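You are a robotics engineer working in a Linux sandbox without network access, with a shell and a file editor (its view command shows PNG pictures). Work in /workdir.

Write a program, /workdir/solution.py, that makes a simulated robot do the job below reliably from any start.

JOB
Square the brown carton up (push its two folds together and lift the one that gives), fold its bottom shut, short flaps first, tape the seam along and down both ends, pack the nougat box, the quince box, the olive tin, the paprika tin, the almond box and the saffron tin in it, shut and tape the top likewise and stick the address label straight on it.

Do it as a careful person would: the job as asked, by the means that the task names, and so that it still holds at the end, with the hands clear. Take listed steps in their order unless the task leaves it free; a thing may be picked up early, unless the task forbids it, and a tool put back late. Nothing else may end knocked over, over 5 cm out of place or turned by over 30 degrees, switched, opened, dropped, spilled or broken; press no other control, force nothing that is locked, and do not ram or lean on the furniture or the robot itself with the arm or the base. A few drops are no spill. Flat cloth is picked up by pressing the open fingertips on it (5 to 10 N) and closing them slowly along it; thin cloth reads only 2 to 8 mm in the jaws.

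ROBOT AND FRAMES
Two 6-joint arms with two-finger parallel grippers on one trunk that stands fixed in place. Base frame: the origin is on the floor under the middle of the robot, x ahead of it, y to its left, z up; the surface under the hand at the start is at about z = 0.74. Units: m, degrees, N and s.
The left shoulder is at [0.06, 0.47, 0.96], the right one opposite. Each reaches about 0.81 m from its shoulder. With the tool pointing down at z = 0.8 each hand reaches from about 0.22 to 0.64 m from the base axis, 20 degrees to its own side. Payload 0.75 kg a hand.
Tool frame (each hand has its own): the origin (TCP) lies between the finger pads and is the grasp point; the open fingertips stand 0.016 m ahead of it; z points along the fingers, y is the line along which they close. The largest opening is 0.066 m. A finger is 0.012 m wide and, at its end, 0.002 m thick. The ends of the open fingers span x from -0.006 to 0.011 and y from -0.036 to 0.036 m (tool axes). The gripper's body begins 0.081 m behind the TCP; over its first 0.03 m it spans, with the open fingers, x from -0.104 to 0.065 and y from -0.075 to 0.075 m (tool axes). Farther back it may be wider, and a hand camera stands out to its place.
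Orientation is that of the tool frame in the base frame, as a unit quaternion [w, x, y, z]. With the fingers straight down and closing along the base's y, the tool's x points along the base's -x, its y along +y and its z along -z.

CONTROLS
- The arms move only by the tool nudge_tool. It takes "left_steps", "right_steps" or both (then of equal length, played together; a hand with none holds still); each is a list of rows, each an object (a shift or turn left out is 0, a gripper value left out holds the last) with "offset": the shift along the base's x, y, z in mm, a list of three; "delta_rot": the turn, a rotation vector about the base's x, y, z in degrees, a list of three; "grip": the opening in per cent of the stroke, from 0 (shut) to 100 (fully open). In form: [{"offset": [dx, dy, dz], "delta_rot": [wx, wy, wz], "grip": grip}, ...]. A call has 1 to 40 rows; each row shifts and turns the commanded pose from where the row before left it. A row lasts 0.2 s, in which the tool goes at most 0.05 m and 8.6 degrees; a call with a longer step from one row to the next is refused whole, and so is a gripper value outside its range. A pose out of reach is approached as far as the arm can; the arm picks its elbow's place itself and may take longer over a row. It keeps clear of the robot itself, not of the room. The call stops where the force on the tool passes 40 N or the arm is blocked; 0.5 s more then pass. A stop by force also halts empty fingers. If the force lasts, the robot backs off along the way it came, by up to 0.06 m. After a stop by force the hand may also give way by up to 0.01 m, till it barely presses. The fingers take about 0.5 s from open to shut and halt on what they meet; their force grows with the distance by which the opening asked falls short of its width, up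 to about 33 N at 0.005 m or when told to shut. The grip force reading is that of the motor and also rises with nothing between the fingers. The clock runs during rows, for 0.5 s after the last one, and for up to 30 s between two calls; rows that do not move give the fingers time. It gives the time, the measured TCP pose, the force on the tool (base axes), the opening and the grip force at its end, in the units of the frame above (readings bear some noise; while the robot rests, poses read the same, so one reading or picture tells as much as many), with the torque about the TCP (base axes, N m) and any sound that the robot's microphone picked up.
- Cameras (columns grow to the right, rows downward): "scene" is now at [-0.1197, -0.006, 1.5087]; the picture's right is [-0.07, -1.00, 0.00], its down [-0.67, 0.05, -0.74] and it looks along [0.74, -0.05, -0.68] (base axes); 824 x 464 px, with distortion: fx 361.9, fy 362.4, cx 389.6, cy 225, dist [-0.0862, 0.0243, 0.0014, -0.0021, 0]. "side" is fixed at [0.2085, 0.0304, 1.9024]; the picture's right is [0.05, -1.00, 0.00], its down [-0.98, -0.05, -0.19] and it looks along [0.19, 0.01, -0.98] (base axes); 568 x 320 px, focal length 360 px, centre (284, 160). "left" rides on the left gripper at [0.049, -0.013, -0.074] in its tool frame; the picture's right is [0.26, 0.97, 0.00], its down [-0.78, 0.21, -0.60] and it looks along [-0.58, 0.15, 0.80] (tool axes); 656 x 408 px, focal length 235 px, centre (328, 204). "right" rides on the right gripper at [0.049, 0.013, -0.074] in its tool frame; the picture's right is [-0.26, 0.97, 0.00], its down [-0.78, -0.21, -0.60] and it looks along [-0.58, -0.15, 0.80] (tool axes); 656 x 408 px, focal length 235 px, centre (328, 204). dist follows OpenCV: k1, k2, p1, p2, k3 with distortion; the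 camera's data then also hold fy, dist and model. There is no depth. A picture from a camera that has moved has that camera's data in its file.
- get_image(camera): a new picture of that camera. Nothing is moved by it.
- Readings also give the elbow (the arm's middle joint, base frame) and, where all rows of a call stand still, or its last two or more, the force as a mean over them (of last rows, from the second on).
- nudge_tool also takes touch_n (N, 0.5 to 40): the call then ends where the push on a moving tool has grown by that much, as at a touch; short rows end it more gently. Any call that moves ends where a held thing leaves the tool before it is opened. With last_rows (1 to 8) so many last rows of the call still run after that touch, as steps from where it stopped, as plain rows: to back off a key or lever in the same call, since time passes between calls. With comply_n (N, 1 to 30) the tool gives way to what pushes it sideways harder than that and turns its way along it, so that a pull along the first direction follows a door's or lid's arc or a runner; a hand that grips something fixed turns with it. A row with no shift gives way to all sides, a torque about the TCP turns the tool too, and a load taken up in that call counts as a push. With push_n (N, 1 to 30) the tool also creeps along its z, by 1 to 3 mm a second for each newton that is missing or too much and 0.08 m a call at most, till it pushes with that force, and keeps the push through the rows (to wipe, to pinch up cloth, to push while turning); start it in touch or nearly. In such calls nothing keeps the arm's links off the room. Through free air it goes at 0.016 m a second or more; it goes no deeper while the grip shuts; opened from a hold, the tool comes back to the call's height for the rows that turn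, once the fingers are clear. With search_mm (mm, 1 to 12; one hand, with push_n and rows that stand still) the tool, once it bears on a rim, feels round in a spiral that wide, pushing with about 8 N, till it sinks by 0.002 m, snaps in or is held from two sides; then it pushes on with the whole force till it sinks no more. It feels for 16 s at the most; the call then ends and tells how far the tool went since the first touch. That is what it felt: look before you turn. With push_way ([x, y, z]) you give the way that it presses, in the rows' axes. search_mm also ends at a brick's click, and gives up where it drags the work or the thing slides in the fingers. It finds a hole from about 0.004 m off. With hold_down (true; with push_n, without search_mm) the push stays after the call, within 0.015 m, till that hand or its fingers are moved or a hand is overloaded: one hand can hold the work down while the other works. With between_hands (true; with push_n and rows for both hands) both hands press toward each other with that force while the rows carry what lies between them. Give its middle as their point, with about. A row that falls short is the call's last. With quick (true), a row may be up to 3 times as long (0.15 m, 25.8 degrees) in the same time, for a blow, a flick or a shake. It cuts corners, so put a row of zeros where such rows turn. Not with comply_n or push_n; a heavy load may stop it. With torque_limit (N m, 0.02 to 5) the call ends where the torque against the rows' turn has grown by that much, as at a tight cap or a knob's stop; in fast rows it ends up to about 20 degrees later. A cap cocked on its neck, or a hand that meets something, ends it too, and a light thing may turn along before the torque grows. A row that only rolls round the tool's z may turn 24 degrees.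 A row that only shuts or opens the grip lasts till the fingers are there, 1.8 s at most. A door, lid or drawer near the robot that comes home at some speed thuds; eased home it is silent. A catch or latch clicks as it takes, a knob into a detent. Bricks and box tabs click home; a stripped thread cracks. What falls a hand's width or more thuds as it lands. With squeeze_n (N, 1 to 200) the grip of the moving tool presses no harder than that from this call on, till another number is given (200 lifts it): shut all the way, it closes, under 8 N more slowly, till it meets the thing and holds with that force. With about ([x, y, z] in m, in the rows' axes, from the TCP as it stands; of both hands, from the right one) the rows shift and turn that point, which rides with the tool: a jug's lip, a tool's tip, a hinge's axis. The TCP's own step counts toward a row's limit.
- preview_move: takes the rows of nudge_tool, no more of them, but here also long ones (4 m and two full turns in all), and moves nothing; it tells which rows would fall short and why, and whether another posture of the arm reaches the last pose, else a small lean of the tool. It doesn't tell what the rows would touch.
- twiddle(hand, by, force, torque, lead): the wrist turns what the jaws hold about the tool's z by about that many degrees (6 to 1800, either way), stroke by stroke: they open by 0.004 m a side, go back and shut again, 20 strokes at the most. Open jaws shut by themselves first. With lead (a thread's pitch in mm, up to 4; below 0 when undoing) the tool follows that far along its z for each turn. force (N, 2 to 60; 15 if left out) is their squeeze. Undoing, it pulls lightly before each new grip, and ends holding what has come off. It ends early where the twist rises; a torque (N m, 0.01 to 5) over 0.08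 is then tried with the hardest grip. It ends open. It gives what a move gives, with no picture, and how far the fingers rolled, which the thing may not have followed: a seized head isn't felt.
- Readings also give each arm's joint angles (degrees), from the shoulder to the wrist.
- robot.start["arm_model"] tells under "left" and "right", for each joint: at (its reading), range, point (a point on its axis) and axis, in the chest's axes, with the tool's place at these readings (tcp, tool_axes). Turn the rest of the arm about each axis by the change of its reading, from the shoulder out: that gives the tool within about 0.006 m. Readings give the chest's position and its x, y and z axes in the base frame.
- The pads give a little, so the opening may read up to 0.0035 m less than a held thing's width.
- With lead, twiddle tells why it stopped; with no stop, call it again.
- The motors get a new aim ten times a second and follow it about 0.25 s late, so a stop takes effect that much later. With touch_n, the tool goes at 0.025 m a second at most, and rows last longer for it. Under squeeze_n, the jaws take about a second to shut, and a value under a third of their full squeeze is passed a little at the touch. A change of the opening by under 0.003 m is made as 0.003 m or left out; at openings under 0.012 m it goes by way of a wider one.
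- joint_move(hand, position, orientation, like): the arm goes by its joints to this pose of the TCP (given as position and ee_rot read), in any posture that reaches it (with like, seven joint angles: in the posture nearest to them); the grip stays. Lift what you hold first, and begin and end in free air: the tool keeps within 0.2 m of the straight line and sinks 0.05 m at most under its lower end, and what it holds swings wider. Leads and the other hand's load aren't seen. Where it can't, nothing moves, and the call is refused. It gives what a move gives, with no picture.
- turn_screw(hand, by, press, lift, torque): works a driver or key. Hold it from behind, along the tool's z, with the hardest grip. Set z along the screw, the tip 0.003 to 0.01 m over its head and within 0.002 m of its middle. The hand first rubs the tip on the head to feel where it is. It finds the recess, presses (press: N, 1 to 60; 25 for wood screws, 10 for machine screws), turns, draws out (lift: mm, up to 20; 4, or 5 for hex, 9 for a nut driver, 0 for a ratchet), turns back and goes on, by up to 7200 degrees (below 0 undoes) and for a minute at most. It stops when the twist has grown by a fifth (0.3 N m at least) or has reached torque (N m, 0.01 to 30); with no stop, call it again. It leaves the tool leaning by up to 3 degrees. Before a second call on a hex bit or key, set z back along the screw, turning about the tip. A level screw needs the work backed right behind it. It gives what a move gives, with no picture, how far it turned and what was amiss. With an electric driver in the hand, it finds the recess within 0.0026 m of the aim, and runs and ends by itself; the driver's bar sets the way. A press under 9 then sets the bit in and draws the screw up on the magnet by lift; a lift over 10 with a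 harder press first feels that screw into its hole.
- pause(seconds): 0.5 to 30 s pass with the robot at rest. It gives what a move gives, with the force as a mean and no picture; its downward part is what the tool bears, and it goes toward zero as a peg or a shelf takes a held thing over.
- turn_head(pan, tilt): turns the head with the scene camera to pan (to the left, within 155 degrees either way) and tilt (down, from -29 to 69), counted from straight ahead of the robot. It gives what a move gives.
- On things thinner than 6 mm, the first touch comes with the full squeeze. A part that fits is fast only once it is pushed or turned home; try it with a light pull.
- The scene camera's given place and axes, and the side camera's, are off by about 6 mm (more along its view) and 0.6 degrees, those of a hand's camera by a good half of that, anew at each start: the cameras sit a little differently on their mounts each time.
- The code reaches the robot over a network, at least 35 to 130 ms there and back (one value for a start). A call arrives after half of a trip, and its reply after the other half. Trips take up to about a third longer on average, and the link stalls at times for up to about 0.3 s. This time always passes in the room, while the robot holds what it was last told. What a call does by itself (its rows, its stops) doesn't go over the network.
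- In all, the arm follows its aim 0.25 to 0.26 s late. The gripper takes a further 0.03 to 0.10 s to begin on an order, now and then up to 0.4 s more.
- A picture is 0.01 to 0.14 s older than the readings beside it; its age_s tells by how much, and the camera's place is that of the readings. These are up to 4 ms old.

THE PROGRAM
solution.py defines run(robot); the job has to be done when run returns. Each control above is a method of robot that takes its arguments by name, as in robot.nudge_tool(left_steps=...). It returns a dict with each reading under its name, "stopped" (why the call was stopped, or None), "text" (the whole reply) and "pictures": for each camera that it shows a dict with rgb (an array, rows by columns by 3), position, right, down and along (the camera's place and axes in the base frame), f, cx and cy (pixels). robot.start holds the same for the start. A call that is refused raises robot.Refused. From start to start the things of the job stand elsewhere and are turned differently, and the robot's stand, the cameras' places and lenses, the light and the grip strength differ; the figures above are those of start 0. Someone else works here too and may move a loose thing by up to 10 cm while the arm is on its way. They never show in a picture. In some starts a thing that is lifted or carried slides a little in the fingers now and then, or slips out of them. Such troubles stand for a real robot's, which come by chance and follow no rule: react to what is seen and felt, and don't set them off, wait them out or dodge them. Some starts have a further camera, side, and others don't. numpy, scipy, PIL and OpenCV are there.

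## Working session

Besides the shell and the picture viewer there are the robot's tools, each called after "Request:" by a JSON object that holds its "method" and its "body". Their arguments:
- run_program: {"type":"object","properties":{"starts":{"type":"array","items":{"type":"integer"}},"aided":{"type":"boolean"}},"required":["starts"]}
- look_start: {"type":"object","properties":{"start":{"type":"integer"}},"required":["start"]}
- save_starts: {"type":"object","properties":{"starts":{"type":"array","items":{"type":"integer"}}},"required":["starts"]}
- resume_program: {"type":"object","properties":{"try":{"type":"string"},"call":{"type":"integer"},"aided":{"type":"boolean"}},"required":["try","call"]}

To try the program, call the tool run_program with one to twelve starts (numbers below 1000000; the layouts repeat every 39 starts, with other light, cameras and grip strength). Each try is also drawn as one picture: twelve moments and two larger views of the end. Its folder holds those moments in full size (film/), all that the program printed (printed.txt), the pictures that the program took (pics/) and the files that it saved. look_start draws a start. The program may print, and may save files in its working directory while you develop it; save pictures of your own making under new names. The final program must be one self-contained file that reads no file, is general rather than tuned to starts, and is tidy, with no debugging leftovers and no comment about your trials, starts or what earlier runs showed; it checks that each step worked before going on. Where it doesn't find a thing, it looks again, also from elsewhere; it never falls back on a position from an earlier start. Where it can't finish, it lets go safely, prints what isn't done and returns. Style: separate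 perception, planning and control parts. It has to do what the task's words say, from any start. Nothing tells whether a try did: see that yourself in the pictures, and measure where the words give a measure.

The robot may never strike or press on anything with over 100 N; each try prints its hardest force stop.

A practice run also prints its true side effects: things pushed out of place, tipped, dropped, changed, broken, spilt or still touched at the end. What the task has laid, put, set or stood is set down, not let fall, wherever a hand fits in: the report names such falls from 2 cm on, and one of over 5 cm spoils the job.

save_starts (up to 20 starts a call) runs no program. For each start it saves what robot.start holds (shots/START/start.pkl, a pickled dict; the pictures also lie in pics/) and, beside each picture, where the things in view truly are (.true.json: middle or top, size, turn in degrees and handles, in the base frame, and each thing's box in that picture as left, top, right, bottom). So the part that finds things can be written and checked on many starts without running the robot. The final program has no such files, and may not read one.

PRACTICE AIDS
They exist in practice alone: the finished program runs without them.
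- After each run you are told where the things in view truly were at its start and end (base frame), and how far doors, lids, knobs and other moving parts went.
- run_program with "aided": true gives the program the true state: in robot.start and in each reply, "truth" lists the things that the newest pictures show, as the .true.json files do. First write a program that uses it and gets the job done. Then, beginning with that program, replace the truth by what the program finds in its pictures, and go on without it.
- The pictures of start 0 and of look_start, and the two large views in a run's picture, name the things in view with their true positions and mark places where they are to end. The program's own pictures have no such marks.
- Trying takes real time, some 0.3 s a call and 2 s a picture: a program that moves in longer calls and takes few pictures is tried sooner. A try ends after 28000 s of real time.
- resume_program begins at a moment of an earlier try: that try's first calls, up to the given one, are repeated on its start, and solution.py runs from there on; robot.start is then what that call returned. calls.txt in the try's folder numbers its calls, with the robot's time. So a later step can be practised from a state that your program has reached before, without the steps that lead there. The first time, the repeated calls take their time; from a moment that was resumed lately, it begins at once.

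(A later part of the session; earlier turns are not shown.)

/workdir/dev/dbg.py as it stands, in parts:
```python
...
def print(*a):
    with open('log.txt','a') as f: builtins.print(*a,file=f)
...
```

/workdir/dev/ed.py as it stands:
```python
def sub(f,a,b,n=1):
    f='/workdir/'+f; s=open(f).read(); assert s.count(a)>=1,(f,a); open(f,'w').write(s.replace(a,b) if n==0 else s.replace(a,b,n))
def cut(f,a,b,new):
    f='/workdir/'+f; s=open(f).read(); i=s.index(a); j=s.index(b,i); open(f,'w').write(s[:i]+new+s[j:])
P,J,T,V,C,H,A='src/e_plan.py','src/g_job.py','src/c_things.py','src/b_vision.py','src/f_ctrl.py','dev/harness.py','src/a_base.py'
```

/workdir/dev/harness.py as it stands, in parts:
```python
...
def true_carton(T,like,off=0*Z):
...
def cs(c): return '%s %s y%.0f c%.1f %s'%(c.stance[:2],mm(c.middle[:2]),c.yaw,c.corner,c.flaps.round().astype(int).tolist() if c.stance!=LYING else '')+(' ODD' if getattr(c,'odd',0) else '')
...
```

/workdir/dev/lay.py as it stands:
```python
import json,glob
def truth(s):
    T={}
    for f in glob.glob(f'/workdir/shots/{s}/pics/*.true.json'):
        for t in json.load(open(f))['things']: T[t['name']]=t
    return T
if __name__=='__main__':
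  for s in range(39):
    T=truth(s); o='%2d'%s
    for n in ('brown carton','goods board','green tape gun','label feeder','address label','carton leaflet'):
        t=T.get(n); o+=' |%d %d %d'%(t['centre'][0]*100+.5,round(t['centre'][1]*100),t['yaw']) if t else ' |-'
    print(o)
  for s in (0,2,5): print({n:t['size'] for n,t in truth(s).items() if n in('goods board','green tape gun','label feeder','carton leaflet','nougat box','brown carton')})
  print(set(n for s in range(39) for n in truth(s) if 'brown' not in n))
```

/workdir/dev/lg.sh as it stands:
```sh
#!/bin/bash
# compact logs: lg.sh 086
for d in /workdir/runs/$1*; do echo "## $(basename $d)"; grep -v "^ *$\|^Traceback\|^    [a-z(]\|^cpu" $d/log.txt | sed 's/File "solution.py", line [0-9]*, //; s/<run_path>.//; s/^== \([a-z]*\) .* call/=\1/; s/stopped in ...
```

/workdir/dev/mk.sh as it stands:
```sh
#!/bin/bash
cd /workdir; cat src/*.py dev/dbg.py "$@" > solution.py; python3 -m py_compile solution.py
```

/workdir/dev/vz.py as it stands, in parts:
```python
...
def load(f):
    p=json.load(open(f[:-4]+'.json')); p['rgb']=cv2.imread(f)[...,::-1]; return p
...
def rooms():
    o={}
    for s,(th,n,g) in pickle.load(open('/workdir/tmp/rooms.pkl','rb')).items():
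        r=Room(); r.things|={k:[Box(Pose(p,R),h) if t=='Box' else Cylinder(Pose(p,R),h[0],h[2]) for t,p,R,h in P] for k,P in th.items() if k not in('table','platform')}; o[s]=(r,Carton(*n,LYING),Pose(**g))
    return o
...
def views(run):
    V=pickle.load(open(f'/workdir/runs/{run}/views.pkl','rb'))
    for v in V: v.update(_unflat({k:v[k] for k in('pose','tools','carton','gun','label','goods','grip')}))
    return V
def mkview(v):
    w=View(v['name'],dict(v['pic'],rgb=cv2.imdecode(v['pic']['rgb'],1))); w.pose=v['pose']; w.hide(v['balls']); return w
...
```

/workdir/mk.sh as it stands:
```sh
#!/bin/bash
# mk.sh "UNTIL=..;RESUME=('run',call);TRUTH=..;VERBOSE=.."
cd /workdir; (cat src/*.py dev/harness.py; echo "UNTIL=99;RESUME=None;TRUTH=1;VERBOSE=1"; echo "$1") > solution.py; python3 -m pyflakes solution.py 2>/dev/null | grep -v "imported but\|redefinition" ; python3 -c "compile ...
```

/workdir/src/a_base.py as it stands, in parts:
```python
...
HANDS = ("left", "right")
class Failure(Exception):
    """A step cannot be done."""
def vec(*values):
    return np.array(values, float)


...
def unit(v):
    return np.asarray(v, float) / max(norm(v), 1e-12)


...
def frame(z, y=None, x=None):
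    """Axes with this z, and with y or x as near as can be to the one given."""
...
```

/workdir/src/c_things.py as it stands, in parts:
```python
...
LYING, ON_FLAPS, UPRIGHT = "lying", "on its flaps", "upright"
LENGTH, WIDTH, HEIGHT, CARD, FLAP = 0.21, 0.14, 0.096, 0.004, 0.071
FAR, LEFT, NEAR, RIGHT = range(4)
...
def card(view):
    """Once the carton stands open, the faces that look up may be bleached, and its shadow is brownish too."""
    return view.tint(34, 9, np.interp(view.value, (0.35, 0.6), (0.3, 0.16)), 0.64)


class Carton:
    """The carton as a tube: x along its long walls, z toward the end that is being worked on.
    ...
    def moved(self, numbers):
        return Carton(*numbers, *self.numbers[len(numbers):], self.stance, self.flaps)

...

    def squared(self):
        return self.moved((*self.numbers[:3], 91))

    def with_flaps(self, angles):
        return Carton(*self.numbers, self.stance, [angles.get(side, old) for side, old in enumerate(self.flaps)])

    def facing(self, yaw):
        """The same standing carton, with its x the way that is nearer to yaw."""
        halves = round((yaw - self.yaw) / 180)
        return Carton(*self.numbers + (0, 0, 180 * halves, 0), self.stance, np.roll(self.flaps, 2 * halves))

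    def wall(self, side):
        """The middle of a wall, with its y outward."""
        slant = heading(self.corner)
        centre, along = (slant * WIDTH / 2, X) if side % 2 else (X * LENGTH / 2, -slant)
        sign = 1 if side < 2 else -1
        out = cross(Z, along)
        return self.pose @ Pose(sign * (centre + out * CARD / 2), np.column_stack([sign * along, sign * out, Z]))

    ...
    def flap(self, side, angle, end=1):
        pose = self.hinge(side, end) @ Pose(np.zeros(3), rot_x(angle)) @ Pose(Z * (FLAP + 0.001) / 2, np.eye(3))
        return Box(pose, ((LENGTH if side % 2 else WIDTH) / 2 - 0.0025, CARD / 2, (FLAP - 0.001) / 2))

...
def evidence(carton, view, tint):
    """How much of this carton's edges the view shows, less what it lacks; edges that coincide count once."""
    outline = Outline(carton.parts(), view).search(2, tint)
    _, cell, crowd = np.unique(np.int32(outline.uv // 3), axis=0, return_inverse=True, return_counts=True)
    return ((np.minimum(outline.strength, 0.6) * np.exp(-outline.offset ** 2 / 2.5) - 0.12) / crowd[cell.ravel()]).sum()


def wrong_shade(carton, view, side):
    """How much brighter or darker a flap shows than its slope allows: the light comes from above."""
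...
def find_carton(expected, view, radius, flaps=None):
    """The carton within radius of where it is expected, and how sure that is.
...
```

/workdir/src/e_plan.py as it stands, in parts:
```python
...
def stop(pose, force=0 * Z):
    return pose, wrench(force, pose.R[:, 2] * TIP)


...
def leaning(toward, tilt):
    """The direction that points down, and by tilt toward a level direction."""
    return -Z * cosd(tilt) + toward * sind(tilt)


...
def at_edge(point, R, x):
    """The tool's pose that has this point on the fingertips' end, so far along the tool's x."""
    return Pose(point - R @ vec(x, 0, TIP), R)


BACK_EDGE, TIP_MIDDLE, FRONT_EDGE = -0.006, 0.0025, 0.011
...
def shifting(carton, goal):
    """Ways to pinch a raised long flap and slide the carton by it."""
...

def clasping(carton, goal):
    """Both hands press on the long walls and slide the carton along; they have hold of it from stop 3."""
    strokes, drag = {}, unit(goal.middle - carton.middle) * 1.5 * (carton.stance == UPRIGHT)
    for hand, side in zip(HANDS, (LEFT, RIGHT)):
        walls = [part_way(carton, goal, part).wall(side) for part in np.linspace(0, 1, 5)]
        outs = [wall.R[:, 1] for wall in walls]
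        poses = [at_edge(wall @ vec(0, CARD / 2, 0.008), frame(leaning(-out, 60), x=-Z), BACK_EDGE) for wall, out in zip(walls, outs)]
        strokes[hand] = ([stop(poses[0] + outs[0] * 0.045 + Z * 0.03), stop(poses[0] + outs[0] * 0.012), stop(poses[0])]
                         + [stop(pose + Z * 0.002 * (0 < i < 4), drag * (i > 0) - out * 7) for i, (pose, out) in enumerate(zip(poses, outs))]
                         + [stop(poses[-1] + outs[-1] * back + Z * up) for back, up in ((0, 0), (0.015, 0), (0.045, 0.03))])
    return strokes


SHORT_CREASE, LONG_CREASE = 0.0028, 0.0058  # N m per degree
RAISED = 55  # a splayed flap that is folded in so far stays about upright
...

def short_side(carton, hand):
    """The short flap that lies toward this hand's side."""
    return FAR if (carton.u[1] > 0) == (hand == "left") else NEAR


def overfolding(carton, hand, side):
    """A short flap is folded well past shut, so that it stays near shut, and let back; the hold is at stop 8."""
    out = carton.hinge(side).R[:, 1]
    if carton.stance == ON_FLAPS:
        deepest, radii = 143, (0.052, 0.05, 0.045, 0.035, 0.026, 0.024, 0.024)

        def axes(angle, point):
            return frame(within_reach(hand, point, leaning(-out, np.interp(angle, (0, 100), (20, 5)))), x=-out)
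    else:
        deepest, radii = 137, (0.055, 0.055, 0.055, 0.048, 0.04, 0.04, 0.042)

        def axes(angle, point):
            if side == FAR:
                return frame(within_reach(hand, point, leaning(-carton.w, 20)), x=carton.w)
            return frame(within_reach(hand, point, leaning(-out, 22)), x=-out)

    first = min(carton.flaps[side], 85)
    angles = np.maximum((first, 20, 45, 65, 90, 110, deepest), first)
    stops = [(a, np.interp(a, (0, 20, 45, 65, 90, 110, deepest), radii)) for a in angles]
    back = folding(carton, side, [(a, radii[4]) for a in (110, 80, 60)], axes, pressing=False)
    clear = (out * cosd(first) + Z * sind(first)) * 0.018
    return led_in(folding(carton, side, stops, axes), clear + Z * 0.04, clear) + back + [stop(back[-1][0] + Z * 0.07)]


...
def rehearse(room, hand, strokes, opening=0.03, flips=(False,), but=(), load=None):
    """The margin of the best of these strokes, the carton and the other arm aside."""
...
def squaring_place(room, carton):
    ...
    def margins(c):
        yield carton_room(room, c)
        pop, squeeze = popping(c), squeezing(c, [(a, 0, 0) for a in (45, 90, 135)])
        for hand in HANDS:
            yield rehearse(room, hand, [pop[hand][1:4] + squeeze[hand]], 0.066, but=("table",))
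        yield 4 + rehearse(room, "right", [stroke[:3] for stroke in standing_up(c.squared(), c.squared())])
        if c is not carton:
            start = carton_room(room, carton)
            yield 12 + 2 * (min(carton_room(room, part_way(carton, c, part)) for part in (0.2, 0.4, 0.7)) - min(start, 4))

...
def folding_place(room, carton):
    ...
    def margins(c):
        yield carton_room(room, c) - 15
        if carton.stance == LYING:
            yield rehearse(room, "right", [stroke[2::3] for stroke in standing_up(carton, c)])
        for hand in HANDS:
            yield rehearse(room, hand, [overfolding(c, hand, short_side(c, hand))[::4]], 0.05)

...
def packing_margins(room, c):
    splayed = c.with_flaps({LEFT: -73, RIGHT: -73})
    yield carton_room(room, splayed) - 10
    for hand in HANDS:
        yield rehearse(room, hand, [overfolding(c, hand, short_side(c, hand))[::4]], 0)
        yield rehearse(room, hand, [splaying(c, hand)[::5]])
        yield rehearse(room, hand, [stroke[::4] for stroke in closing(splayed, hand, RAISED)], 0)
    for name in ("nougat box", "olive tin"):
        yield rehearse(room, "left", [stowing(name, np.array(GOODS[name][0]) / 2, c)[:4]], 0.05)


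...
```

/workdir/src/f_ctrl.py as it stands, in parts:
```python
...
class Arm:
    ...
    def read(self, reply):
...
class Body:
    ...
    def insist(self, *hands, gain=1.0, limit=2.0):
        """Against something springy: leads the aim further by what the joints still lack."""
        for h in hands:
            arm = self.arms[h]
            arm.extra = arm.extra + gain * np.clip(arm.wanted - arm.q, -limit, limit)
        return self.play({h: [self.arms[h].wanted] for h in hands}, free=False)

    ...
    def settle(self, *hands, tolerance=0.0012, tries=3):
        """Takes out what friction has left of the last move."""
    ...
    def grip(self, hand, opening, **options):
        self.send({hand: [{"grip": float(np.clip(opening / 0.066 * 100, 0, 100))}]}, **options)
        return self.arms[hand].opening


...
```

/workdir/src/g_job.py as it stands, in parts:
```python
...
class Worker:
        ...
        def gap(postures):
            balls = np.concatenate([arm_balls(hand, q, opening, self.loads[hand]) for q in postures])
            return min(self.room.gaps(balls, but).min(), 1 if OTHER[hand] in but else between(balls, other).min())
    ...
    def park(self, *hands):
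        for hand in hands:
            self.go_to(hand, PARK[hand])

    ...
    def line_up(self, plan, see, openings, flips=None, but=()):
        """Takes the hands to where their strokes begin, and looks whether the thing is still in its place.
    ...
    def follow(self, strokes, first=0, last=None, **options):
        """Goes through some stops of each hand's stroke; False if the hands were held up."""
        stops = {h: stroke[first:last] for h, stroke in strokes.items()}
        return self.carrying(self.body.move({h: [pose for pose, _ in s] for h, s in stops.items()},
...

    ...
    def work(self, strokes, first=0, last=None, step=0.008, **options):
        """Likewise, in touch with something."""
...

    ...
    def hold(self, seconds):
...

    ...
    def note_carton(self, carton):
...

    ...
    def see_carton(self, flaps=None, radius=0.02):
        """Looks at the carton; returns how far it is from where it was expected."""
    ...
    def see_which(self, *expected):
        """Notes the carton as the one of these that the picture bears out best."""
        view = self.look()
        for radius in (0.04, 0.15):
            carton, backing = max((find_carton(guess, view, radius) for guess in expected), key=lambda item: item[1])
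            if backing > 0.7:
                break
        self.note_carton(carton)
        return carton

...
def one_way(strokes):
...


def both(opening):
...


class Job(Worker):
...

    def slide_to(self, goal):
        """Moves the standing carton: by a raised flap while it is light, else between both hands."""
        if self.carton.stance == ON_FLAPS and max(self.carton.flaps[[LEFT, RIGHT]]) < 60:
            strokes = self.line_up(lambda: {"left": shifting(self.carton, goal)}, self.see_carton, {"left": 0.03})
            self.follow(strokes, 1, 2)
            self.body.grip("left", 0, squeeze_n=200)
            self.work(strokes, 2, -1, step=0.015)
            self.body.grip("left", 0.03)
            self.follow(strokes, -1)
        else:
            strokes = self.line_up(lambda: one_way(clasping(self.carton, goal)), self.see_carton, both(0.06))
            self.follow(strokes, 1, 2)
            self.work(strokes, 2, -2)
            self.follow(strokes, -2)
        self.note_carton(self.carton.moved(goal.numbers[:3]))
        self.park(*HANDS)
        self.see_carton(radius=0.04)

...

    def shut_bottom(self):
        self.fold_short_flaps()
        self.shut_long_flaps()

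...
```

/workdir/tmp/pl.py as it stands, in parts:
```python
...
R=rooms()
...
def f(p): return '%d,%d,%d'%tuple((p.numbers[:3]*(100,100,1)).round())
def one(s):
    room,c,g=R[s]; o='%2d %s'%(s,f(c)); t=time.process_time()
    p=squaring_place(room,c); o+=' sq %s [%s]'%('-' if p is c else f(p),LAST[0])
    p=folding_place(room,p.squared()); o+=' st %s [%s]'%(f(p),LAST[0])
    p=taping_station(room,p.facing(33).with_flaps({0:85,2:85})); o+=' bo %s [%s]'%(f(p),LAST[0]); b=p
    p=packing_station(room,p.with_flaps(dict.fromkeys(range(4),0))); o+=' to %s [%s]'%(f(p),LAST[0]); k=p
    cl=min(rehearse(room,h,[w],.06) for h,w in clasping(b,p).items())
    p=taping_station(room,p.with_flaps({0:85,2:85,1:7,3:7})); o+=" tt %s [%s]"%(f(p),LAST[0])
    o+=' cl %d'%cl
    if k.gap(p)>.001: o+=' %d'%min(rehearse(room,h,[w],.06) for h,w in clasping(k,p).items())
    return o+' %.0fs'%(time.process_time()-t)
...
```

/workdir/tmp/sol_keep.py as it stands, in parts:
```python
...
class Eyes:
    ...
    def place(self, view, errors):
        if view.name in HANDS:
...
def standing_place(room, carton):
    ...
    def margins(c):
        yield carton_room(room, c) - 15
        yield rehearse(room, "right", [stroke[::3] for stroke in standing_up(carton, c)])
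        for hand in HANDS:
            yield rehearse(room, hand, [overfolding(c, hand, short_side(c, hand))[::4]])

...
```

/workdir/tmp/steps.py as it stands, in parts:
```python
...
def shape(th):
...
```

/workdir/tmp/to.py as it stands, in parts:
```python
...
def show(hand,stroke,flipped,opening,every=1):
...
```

```bash
cd /workdir && export PYTHONPATH=dev:tmp:$PYTHONPATH OMP_NUM_THREADS=1; python3 - <<'E'
from vz import *
from to import show
b=Carton(.355,-.06,33,90,ON_FLAPS,[90]*4)
for a,g in ((b,b.moved((.37,-.03,28))),(Carton(.43,.04,33,90,UPRIGHT),Carton(.36,-.02,33,90,UPRIGHT))):
  S=clasping(a,g)
  for h in HANDS: print(h); show(h,[S[h][i] for i in(0,2,7,10)],False,.06)
E
```

```text
left
0 [  65.   12.  132. -163.   24.  168.] jm 12 plat 74 table 145
1 [  64.   23.  122. -166.   25.  171.] jm 9 plat 63 table 115
2 [  55.   20.  126. -193.   27.  188.] jm -18 plat 78 table 115
3 [  54.   10.  135. -196.   26.  191.] jm -21 plat 90 table 145
right
0 [  18.   38.   84.   57.   86. -125.] jm 32 plat 230 table 145
1 [  23.   40.   87.   60.   79. -127.] jm 30 plat 198 table 115
2 [  26.   41.   86.   64.   74. -124.] jm 29 plat 204 table 115
3 [  20.   38.   84.   61.   80. -122.] jm 32 plat 232 table 145
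left
0 [  40.   22.  139.  158.   42. -172.] jm 10 plat 77 table 76
1 [  43.   32.  129.  161.   41. -173.] jm 9 plat 93 table 46
2 [  60.   32.  128.  184.   40. -181.] jm -9 plat 24 table 46
3 [  60.   22.  139.  184.   41. -182.] jm -9 plat 20 table 76
right
0 [  25.   71.   33.   59.   90. -106.] jm -1 plat 291 table 76
1 [  29.   72.   36.   60.   84. -107.] jm -2 plat 266 table 46
2 [  27.   52.   79.   63.   75. -129.] jm 18 plat 196 table 46
3 [  22.   49.   78.   60.   80. -127.] jm 21 plat 221 table 76
```

```bash
cd /workdir && export PYTHONPATH=dev:tmp:$PYTHONPATH OMP_NUM_THREADS=1; python3 - <<'E'
from ed import *
sub(J,"self.see_carton, both(0.06))","self.see_carton, both(0.06), {\"left\": (True,)})")
sub(P,'''    for name in ("nougat box", "olive tin"):''','''    yield rehearse(room, "right", [clasping(c, c)["right"][:3]], 0.06) + 5
    for name in ("nougat box", "olive tin"):''')
sub('tmp/pl.py',"[w],.06)","[w],.06,(h=='left',))",0)
E
grep -n "def unit" -A3 src/a_base.py; python3 tmp/pl.py 0 2 3 4 11 15 16 35 36 | cut -c1-3,40-
```

```text
30:def unit(v):
31-    return np.asarray(v, float) / max(norm(v), 1e-12)
32-
33-
 0 [] bo 36,-6,33 [] to 40,0,33 [] tt 38,-3,28 [] cl 14 -8 3s
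 2 t 39,0,-90 [] bo 36,-6,33 [] to 37,-5,33 [0:-3 10:5] tt 37,-5,33 [] cl 14 8s
 3 90 [] bo 36,-6,33 [] to 37,-3,28 [] tt 37,-3,28 [] cl 14 2s
 4 4,-90 [] bo 36,-6,33 [] to 36,-5,28 [] tt 36,-5,28 [] cl 14 2s
11 [] bo 36,-6,33 [] to 40,1,33 [] tt 36,-2,33 [] cl 14 -6 4s
15 90 [] bo 36,-5,33 [0:5] to 45,4,28 [1:1 7:5 9:5] tt 36,-2,33 [] cl 7 -12 9s
16  [] bo 36,-6,33 [] to 42,0,33 [] tt 38,-3,28 [] cl 14 -8 4s
35 90 [] bo 36,-5,33 [0:4] to 42,9,28 [1:4 7:3] tt 36,-6,28 [] cl 8 -10 9s
36 st 39,-6,-90 [1:5] bo 36,-8,39 [] to 36,-5,28 [] tt 36,-5,28 [] cl 14 3s
```

```bash
cd /workdir && export PYTHONPATH=dev:tmp:$PYTHONPATH OMP_NUM_THREADS=1; python3 - <<'E'
from vz import *
from to import show
for a,g in ((Carton(.40,0,33,90,UPRIGHT),Carton(.385,-.03,28,90,UPRIGHT)),(Carton(.42,.09,28,90,UPRIGHT),Carton(.355,-.06,28,90,UPRIGHT))):
  S=clasping(a,g)
  for h in HANDS: print(h); show(h,[S[h][i] for i in(0,2,7,9,10)],h=='left',.06)
  room=rooms()[0][0]; print([rehearse(room,h,[w],.06,(h=='left',)) for h,w in S.items()],[rehearse(room,h,[w],.06,(h=='left',),('gun',)) for h,w in S.items()])
E
```

```text
left
0 [ 51.  23. 138.  -8. -41.   3.] jm 40 plat 50 table 76
1 [ 52.  32. 127.  -7. -39.   3.] jm 38 plat 63 table 46
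2 [ 53.  34. 123. -13. -37.   6.] jm 36 plat 58 table 46
3 [ 53.  33. 126. -13. -39.   5.] jm 37 plat 51 table 46
4 [ 52.  24. 134. -15. -39.   6.] jm 44 plat 49 table 76
right
0 [  23.   57.   60.   59.   85. -119.] jm 13 plat 261 table 76
1 [  27.   60.   62.   61.   79. -121.] jm 10 plat 236 table 46
2 [  25.   51.   81.   65.   73. -129.] jm 19 plat 208 table 46
3 [  23.   51.   80.   64.   74. -129.] jm 19 plat 215 table 46
4 [  20.   48.   80.   61.   78. -127.] jm 22 plat 233 table 76
[np.float64(27.18456129195934), np.float64(-8.76537180435978)] [np.float64(27.18456129195934), 9.942538241904273]
left
0 [ 27.  20. 144. -43. -48.  12.] jm 34 plat 80 table 76
1 [ 32.  30. 135. -36. -47.  10.] jm 40 plat 92 table 46
2 [ 60.  34. 121.  -3. -36.   1.] jm 36 plat 28 table 46
3 [ 60.  33. 125.  -3. -38.   1.] jm 37 plat 22 table 46
4 [ 60.  25. 132.  -3. -37.   1.] jm 45 plat 25 table 76
right
0 [  30.   66.   44.   62.   79. -106.] jm 4 plat 267 table 76
1 [  34.   70.   40.   63.   75. -105.] jm -0 plat 243 table 46
2 [  23.   46.   93.   66.   71. -136.] jm 24 plat 178 table 46
3 [  21.   46.   92.   64.   72. -136.] jm 24 plat 185 table 46
4 [  17.   43.   92.   61.   76. -134.] jm 27 plat 203 table 76
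[np.float64(21.660167948124467), np.float64(-8.76537180435967)] [np.float64(21.660167948124467), -0.3632151204152336]
```

```bash
cd /workdir && export PYTHONPATH=dev:tmp:$PYTHONPATH OMP_NUM_THREADS=1; python3 - <<'E'
from ed import *
sub(P,"vec(0, CARD / 2, 0.008)","vec(0, CARD / 2, 0.028)")
sub(P,"outs[0] * 0.045 + Z * 0.03), stop(poses[0] + outs[0] * 0.012)","outs[0] * 0.04 + Z * 0.03), stop(poses[0] + outs[0] * 0.012 + Z * 0.004)")
sub(P,"((0, 0), (0.015, 0), (0.045, 0.03))","((0, 0), (0.012, 0.004), (0.04, 0.03))")
E
python3 tmp/pl.py 0 11 15 35 | cut -c1-3,40-; python3 - <<'E'
from vz import *
for r in ['091_start78','091_start88','090_start89','090_start79','090_start81','090_start84','090_start83','090_start86','090_start87','090_start80','090_start85']: print(r,sorted(pickle.load(open(f'runs/{r}/snaps.pkl','rb'))))
E
./mk.sh "UNTIL=4;RESUME=[('091_start78',92),('091_start88',89),('090_start89',82)];TRUTH=0;VERBOSE=1"
```

```text
 0 [] bo 36,-6,33 [] to 40,0,33 [] tt 38,-3,28 [] cl 9 11 3s
11 [] bo 36,-6,33 [] to 40,1,33 [] tt 36,-2,33 [] cl 9 10 4s
15 90 [] bo 36,-5,33 [0:5] to 45,4,28 [1:1 7:5] tt 36,-2,33 [] cl 9 2 9s
35 90 [] bo 36,-5,33 [0:4] to 42,9,28 [1:4 7:3] tt 36,-6,28 [] cl 10 3 9s
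091_start78 [0, 46, 83, 92]
091_start88 [0, 46, 80, 89]
090_start89 [0, 46, 73, 82]
090_start79 [0, 45, 74, 83, 124, 181]
090_start81 [0, 45, 74, 83, 124, 274]
090_start84 [0, 46, 75, 84, 123, 187]
090_start83 [0, 47, 83, 92, 134, 196, 212, 331]
090_start86 [0, 46, 89, 98, 137, 211, 229, 339]
090_start87 [0, 45, 67, 76, 119, 184, 202, 333, 413, 476, 513]
090_start80 [0, 47, 252, 261]
090_start85 [0, 46, 75, 84]
```

Request:
{"method": "resume_program", "body": {"try": "091_start88", "call": 89, "aided": true}}

```text
start 88: the program ran to its end; ended at 384 s after 72 calls; force stops 0; side effects: none; picture: runs/093_start88/film.png
truly, at the start (base frame, m): brown carton middle [0.476, 0.007, 0.742], turned -95.0 degrees; nougat box middle [0.507, 0.21, 0.762], turned -171.0 degrees; brown carton inside top [0.434, 0.011, 0.813], turned -95.0 degrees; quince box middle [0.546, 0.298, 0.767], turned -171.0 degrees; olive tin middle [0.443, 0.281, 0.765], turned -171.0 degrees; paprika tin middle [0.542, 0.378, 0.77], turned -171.0 degrees; almond box middle [0.43, 0.36, 0.768], turned -171.0 degrees; saffron tin middle [0.476, 0.432, 0.762], turned -171.0 degrees; address label middle [0.488, -0.485, 0.815], turned -115.0 degrees; goods board middle [0.491, 0.309, 0.745], turned -171.0 degrees; brown carton front bottom flap middle [0.392, 0.014, 0.742], turned to 0.0 degrees (shut 90.0, open 0.0); brown carton back bottom flap middle [0.38, -0.125, 0.751], turned to 0.0 degrees (shut 90.0, open 0.0); brown carton left bottom flap middle [0.399, 0.049, 0.748], turned to 0.0 degrees (shut 90.0, open 0.0); brown carton back wall middle [0.463, -0.132, 0.751], turned to 178.0 degrees (shut 90.0, open 0.0); brown carton left wall middle [0.479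, 0.042, 0.748], turned to 2.0 degrees (shut 90.0, open 0.0); brown carton left top flap middle [0.559, 0.035, 0.748], turned to 0.0 degrees (shut 90.0, open 0.0)
truly, at the end (base frame, m): brown carton middle [0.304, -0.117, 0.859], turned -89.0 degrees; nougat box middle [0.507, 0.21, 0.762], turned -171.0 degrees; brown carton inside top [0.376, -0.116, 0.901], turned -89.0 degrees; quince box middle [0.546, 0.298, 0.767], turned -171.0 degrees; olive tin middle [0.443, 0.281, 0.765], turned -171.0 degrees; paprika tin middle [0.542, 0.378, 0.77], turned -171.0 degrees; almond box middle [0.43, 0.36, 0.768], turned -171.0 degrees; saffron tin middle [0.476, 0.432, 0.762], turned -171.0 degrees; address label middle [0.488, -0.485, 0.815], turned -115.0 degrees; brown carton right bottom flap middle [0.379, -0.195, 0.919], turned to 63.0 degrees (shut 90.0, open 0.0); brown carton right wall middle [0.378, -0.226, 0.859], turned to 87.0 degrees (shut 90.0, open 0.0); label feeder middle [0.522, -0.501, 0.777], turned -115.0 degrees; green tape gun middle [0.448, -0.307, 0.769], turned 5.0 degrees; brown carton front bottom flap middle [0.304, -0.117, 0.943], turned to -0.6 degrees (shut 90.0, open 0.0); brown carton right top flap middle [0.378, -0.227, 0.779], turned to -1.1 degrees (shut 90.0, open 0.0); goods board middle [0.491, 0.309, 0.745], turned -171.0 degrees
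truly, parts that move: brown carton front bottom flap turns from 90 (shut) to 0 (open) degrees: 0 at the start, -1.6 to 0.1 on the way, -0.6 at the end; brown carton back bottom flap turns from 90 (shut) to 0 (open) degrees: 0 at the start, -10.3 to 1.5 on the way, -0.4 at the end; brown carton left bottom flap turns from 90 (shut) to 0 (open) degrees: 0 at the start, -0.1 to 2.1 on the way, 1.3 at the end; brown carton back wall turns from 90 (shut) to 0 (open) degrees: 178 at the start, 45 to 178 on the way, 93 at the end; brown carton left wall turns from 90 (shut) to 0 (open) degrees: 2 at the start, 2 to 135 on the way, 87 at the end; brown carton left top flap turns from 90 (shut) to 0 (open) degrees: 0 at the start, 0 to 1.4 on the way, 1.1 at the end; brown carton front top flap turns from 90 (shut) to 0 (open) degrees: 0 at the start, 0 to 0 on the way, 0 at the end; brown carton back top flap turns from 90 (shut) to 0 (open) degrees: 0 at the start, 0 to 0 on the way, 0 at the end
```

```bash
cd /workdir && export PYTHONPATH=dev:tmp:$PYTHONPATH OMP_NUM_THREADS=1; dev/lg.sh 093; python3 tmp/t3.py 093_start88 "n>0" | cut -c1-70; ls runs/093_start88/film
```

```text
## 093_start88
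=folding 89 t210 
  line_up 91 on [441, -65] y-73 c81.1 [0, 1, 0, 0] d [2, -1] -0.3 0.2
  slide_to 99 on [385, -4] y-92 c81.0 [0, 1, 0, -1] d [0, -1] 0.3 -0.3
  line_up 102 on [385, -4] y-92 c81.0 [0, 1, 0, -1] d [0, -1] 0.2 -0.3
  fold_short_flaps 114 on [367, 5] y-31 c81.0 [83, 0, 1, 0] !!VISION on [428, -9] y-23 c91.9 [28, 4, 8, -1]
  line_up 116 on [372, 5] y-21 c64.4 [1, 0, 1, 0] !!VISION on [403, -1] y-12 c90.5 [28, 4, 8, -1]
  line_up 118 on [372, 5] y-21 c64.4 [1, 0, 1, 0] !!VISION on [384, -3] y-9 c90.7 [28, 2, 8, -1]
  line_up 120 on [372, 5] y-21 c64.4 [1, 0, 1, 0] !!VISION on [382, -3] y-9 c90.6 [28, 2, 8, -1]
  slide_to 128 on [394, -13] y-91 c77.9 [1, 2, 1, -1] !!VISION on [395, -12] y-93 c81.4 [28, 2, 6, -1]
  line_up 131 on [394, -13] y-91 c77.9 [1, 0, 1, 0] !!VISION on [395, -13] y-92 c78.8 [28, 2, 4, -1]
  fold_short_flaps 142 on [385, -67] y-87 c77.9 [62, -1, 83, -1] !!VISION on [391, -67] y-93 c88.5 [88, 2, 3, -2]
  line_up 145 on [390, -66] y-92 c87.4 [62, -1, 2, -1] !!VISION on [392, -64] y-93 c90.6 [88, 2, 4, -1]
  fold_short_flaps 157 on [376, -114] y-89 c87.0 [63, 0, 83, -1] !!VISION on [378, -115] y-89 c88.2 [79, 2, 5, -2]
  in run
  in shut_bottom
  in fold_short_flaps
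Failure: the short flaps do not stay folded

91 see_carton on [441, -65] y-73 c81.1 [0, 1, 0, 0] | left [21, -75, 1
99 see_carton on [385, -4] y-92 c81.0 [0, 1, 0, -1] | left [472, -61, 
102 see_carton on [385, -4] y-92 c81.0 [0, 1, 0, -1] | left [140, 0, 1
114 see_carton on [367, 5] y-31 c81.0 [83, 0, 1, 0] | left [475, -68, 
116 see_carton on [372, 5] y-21 c64.4 [1, 0, 1, 0] | left [19, 63, 97]
118 see_carton on [372, 5] y-21 c64.4 [1, 0, 1, 0] | left [16, 68, 97]
120 see_carton on [372, 5] y-21 c64.4 [1, 0, 1, 0] | left [16, 69, 97]
128 see_carton on [394, -13] y-91 c77.9 [1, 2, 1, -1] | left [471, -61
131 see_carton on [394, -13] y-91 c77.9 [1, 0, 1, 0] | left [135, 2, 1
142 see_carton on [385, -67] y-87 c77.9 [62, -1, 83, -1] | left [481, 
145 see_carton on [390, -66] y-92 c87.4 [62, -1, 2, -1] | left [136, 0
157 see_carton on [376, -114] y-89 c87.0 [63, 0, 83, -1] | left [532, 
00_0s.png
01_30s.png
02_52s.png
03_82s.png
04_106s.png
05_138s.png
06_197s.png
07_227s.png
08_270s.png
09_291s.png
10_332s.png
11_384s.png
```

View /workdir/tmp/a.png

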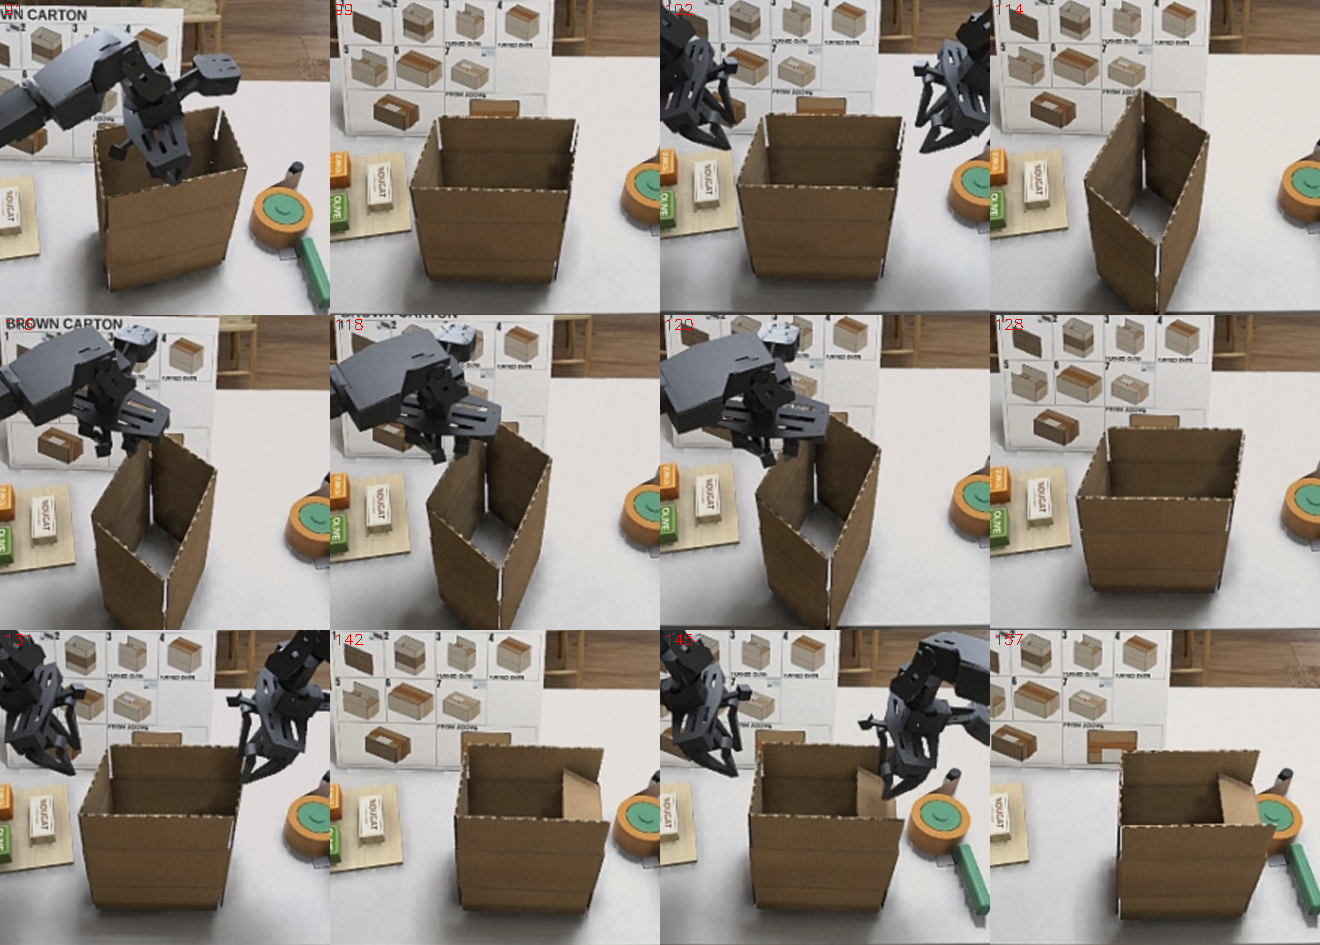

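```bash
cd /workdir && export PYTHONPATH=dev:tmp:$PYTHONPATH OMP_NUM_THREADS=1; python3 - <<'E'
from ed import *
cut(P,'def clasping','SHORT_CREASE, LONG','''def short_side(carton, hand):
    """The short flap that lies toward this hand's side."""
    return FAR if (carton.u[1] > 0) == (hand == "left") else NEAR


def clasping(carton, goal):
    """Both hands press on the walls that face them, and bring the carton to the goal's place and shape."""
    strokes, drag = {}, unit(goal.middle - carton.middle) * 1.5 * (carton.stance == UPRIGHT)
    shapes = [carton.moved(numbers) for numbers in np.linspace(carton.numbers, goal.numbers, 5)]
    for hand, long_side in zip(HANDS, (LEFT, RIGHT)):
        side = short_side(carton, hand) if abs(carton.u[1]) > 0.9 else long_side
        walls = [shape.wall(side) for shape in shapes]
        outs = [unit(wall.p - shape.middle) for wall, shape in zip(walls, shapes)]
        poses = [at_edge(wall @ vec(0, CARD / 2, 0.028), frame(leaning(-wall.R[:, 1], 60), x=-Z), BACK_EDGE) for wall in walls]
        strokes[hand] = ([stop(poses[0] + outs[0] * back + Z * up) for back, up in ((0.04, 0.03), (0.012, 0.004), (0, 0))]
                         + [stop(pose + Z * 0.002 * (0 < i < 4), drag * (i > 0) - out * 8) for i, (pose, out) in enumerate(zip(poses, outs))]
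                         + [stop(poses[-1] + outs[-1] * back + Z * up) for back, up in ((0, 0), (0.012, 0.004), (0.04, 0.03))])
    return strokes


''')
s=open(P).read(); a=s.rindex('def short_side'); b=s.index('def overfolding'); open(P,'w').write(s[:a]+s[b:])
sub(P,'''    angles = np.maximum((first, 20, 45, 65, 90, 110, deepest), first)
''','''    angles = np.maximum((first, 20, 45, 65, 90, 110, deepest), [first] + [100 if first > 50 else first] * 6)
''')
sub(P,'''"""A short flap is folded well past shut, so that it stays near shut, and let back; the hold is at stop 8."""''','''"""A short flap is folded well past shut, so that it stays near shut, and let back; the hold is at stop 8.

    One that is nearly shut is pressed from the start, which holds the carton against the other hand.
    """''')
sub(P,"short_side(c, hand))[::4]], 0.05)","short_side(c, hand))[::4]])")
sub(T,'''    def squared(self):
        return self.moved((*self.numbers[:3], 91))''','''    def opened(self, corner=90):
        return self.moved((*self.numbers[:3], corner))''')
sub(P,"c.squared(), c.squared()","c.opened(), c.opened()"); sub('tmp/pl.py','squared','opened')
cut(J,'    def slide_to','    def shut_bottom','''    def shift(self, goal):
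        """Slides the empty carton along by a raised flap."""
        strokes = self.line_up(lambda: {"left": shifting(self.carton, goal)}, self.see_carton, {"left": 0.03})
        self.follow(strokes, 1, 2)
        self.body.grip("left", 0, squeeze_n=200)
        self.work(strokes, 2, -1, step=0.015)
        self.body.grip("left", 0.03)
        self.follow(strokes, -1)

    def clasp(self, goal):
        strokes = self.line_up(lambda: one_way(clasping(self.carton, goal)), self.see_carton, both(0.066), {"left": (True, False)})
        self.follow(strokes, 1, 2)
        self.work(strokes, 2, -2, turn=2)
        self.follow(strokes, -2)

    def bring_to(self, place, yaw):
        """Slides the standing carton till it is where this planner wants it, its x pointing about this way."""
        for _ in range(3):
            self.note_carton(self.carton.facing(yaw))
            goal = self.carton.moved(place(self.room, self.carton).numbers[:3])
            if self.carton.gap(goal) < 0.012:
                return
            (self.shift if goal.stance == ON_FLAPS and max(goal.flaps[[LEFT, RIGHT]]) < 60 else self.clasp)(goal)
            self.note_carton(goal)
            self.park(*HANDS)
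            self.see_carton(radius=0.04)

    def true_up(self):
        """The short flaps pass between the long ones only if the walls stand square."""
        beyond = 0
        for _ in range(6):
            self.bring_to(folding_place, -90)
            lack = 90 - self.carton.corner
            if abs(lack) < 2:
                return
            beyond = np.clip(beyond + lack * (1 if beyond else 0.4), -25, 40)
            self.clasp(self.carton.opened(90 + beyond))
            self.park(*HANDS)
            self.see_which(*(self.carton.opened(90 - lack * part) for part in (-0.5, 0, 0.5, 1)))

    def fold_short_flaps(self):
        bottom = self.carton.stance == ON_FLAPS
        for _ in range(4):
            if bottom:
                self.true_up()
            strokes = self.line_up(lambda: {h: [overfolding(self.carton, h, short_side(self.carton, h))] for h in HANDS},
                                   self.see_carton, both(0.03 * bottom))
            self.follow(strokes, 1, 2)
            self.body.settle(*HANDS)
            self.work(strokes, 2, 9, step=0.006)
            self.body.insist(*HANDS)
            self.hold(15)
            self.work(strokes, 9, -1, step=0.01)
            self.follow(strokes, -1)
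            self.park(*HANDS)
            self.see_which(*(self.carton.with_flaps({FAR: far, NEAR: near}) for far in (83, 0) for near in (83, 0)),
                           *(self.carton.opened(corner) for corner in (60, 75) if bottom))
            self.see_carton({FAR: (-20, 92), NEAR: (-20, 92)})
            if min(self.carton.flaps[[FAR, NEAR]]) > 78:
                return
        raise Failure("the short flaps do not stay folded")

''')
sub(J,'''        for radius in (0.04, 0.15):
            carton, backing = max((find_carton(guess, view, radius) for guess in expected), key=lambda item: item[1])
            if backing > 0.7:''','''        for radius in (0.04, 0.15):
            carton, backing = max((find_carton(guess, view, radius) for guess in expected), key=lambda item: item[1])
            if backing > 0.75:''')
E
cat > tmp/w1.py <<'E'
from vz import *
for r,n in(('093_start88',114),('093_start88',142),('093_start88',157),('090_start83',107),('090_start83',346),('090_start87',91),('090_start86',354),('090_start85',99)):
    V=views(r); i=[k for k,v in enumerate(V) if v['n']==n][0]; v=V[i]; w=mkview(v); e=v['carton'].with_flaps({0:0,2:0}); t0=time.time()
    G=[e.with_flaps({FAR:a,NEAR:b}) for a in(83,0) for b in(83,0)]+[e.opened(a) for a in(60,75) if e.stance==ON_FLAPS]
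    for rad in(.04,.15):
        F=[find_carton(g,w,rad) for g in G]; c,b=max(F,key=lambda x:x[1])
        if b>.75: break
    c,b=find_carton(c,w,.02,{FAR:(-20,92),NEAR:(-20,92)}); t=true_carton(V[i+1]['T'],c,v['off'])
    print(r,n,rad,[round(f[1]*100) for f in F],cs(c),'| true',t and cs(t),'%.0fs'%(time.time()-t0))
E
python3 tmp/w1.py
```

```text
093_start88 114 0.15 [43, 41, 47, 43, 96, 94] on [373, 4] y-20 c64.3 [4, 1, -3, 0] | true on [372, 5] y-21 c64.4 [1, 0, 1, 0] 4s
093_start88 142 0.04 [82, 91, 79, 75, 20, 34] on [391, -67] y-93 c88.1 [83, 2, 3, -2] | true on [390, -66] y-92 c87.4 [62, -1, 2, -1] 2sTraceback (most recent call last):
  File "/workdir/tmp/w1.py", line 8, in <module>
    c,b=find_carton(c,w,.02,{FAR:(-20,92),NEAR:(-20,92)}); t=true_carton(V[i+1]['T'],c,v['off'])
                                                                         ~^^^^^
IndexError: list index out of range
```

```bash
cd /workdir && export PYTHONPATH=dev:tmp:$PYTHONPATH OMP_NUM_THREADS=1; sed -i "s/V\[i+1\]\['T'\]/v['T']/" tmp/w1.py; python3 tmp/w1.py | tail -6; python3 - <<'E'
from vz import *
for r,n in(('093_start88',142),('093_start88',157),('090_start85',99)):
    v=[v for v in views(r) if v['n']==n][0]; w=mkview(v); c,_=find_carton(v['carton'].with_flaps({2:0 if '88' in r else 85}),w,.04); tint=card(w)
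    print(r,n,[(a,round(evidence(c.with_flaps({0:a}),w,tint),1),round(50*wrong_shade(c.with_flaps({0:a}),w,0),1)) for a in range(48,100,4)])
E
```

```text
093_start88 157 0.04 [77, 66, 70, 60, 13, 28] on [377, -115] y-89 c87.8 [61, 2, 3, -2] | true on [376, -114] y-89 c87.0 [63, 0, 3, -1] 2s
090_start83 107 0.04 [87, 72, 71, 54, 31, 55] on [386, 9] y-91 c90.8 [87, 3, 85, -2] | true on [385, 9] y-90 c90.9 [84, 3, 84, -2] 2s
090_start83 346 0.04 [97, 100, 81, 81] up [368, -22] y32 c90.6 [87, -69, 37, -74] | true up [368, -23] y32 c90.6 [87, -69, 37, -73] 2s
090_start87 91 0.04 [96, 81, 81, 66, 45, 55] on [390, -1] y-90 c87.2 [89, 3, 85, -3] | true on [390, -1] y-89 c87.3 [87, 3, 84, -3] 2s
090_start86 354 0.04 [96, 90, 79, 78] up [367, -28] y33 c92.7 [84, -69, 83, -78] | true up [365, -29] y34 c92.7 [84, -69, 83, -74] 2s
090_start85 99 0.04 [96, 80, 82, 67, 44, 63] on [393, -3] y-90 c87.7 [92, 3, 82, -3] | true on [392, -2] y-90 c87.5 [86, 3, 78, -3] 2s
093_start88 142 [(48, np.float64(52.8), np.float64(4.7)), (52, np.float64(54.4), np.float64(3.6)), (56, np.float64(58.8), np.float64(3.1)), (60, np.float64(58.5), np.float64(2.2)), (64, np.float64(56.1), np.float64(1.6)), (68, np.float64(54.1), np.float64(0.9)), (72, np.float64(54.1), np.float64(0.6)), (76, np.float64(54.4), np.float64(0.5)), (80, np.float64(54.8), np.float64(0.1)), (84, np.float64(55.5), np.float64(0.0)), (88, np.float64(55.2), np.float64(0.0)), (92, np.float64(55.5), np.float64(0.0)), (96, np.float64(55.7), np.float64(0.0))]
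093_start88 157 [(48, np.float64(53.1), np.float64(5.8)), (52, np.float64(52.1), np.float64(4.8)), (56, np.float64(55.0), np.float64(3.9)), (60, np.float64(59.5), np.float64(2.9)), (64, np.float64(56.0), np.float64(2.0)), (68, np.float64(53.4), np.float64(1.6)), (72, np.float64(52.8), np.float64(1.2)), (76, np.float64(54.6), np.float64(0.5)), (80, np.float64(55.1), np.float64(0.0)), (84, np.float64(54.8), np.float64(0.0)), (88, np.float64(55.2), np.float64(0.0)), (92, np.float64(54.2), np.float64(0.0)), (96, np.float64(54.6), np.float64(0.0))]
090_start85 99 [(48, np.float64(58.0), np.float64(3.6)), (52, np.float64(57.9), np.float64(2.8)), (56, np.float64(58.1), np.float64(0.9)), (60, np.float64(58.2), np.float64(0.3)), (64, np.float64(58.2), np.float64(0.0)), (68, np.float64(58.8), np.float64(0.0)), (72, np.float64(60.1), np.float64(0.0)), (76, np.float64(61.9), np.float64(0.0)), (80, np.float64(63.3), np.float64(0.0)), (84, np.float64(63.8), np.float64(0.0)), (88, np.float64(64.5), np.float64(0.0)), (92, np.float64(65.7), np.float64(0.0)), (96, np.float64(64.4), np.float64(0.0))]
```

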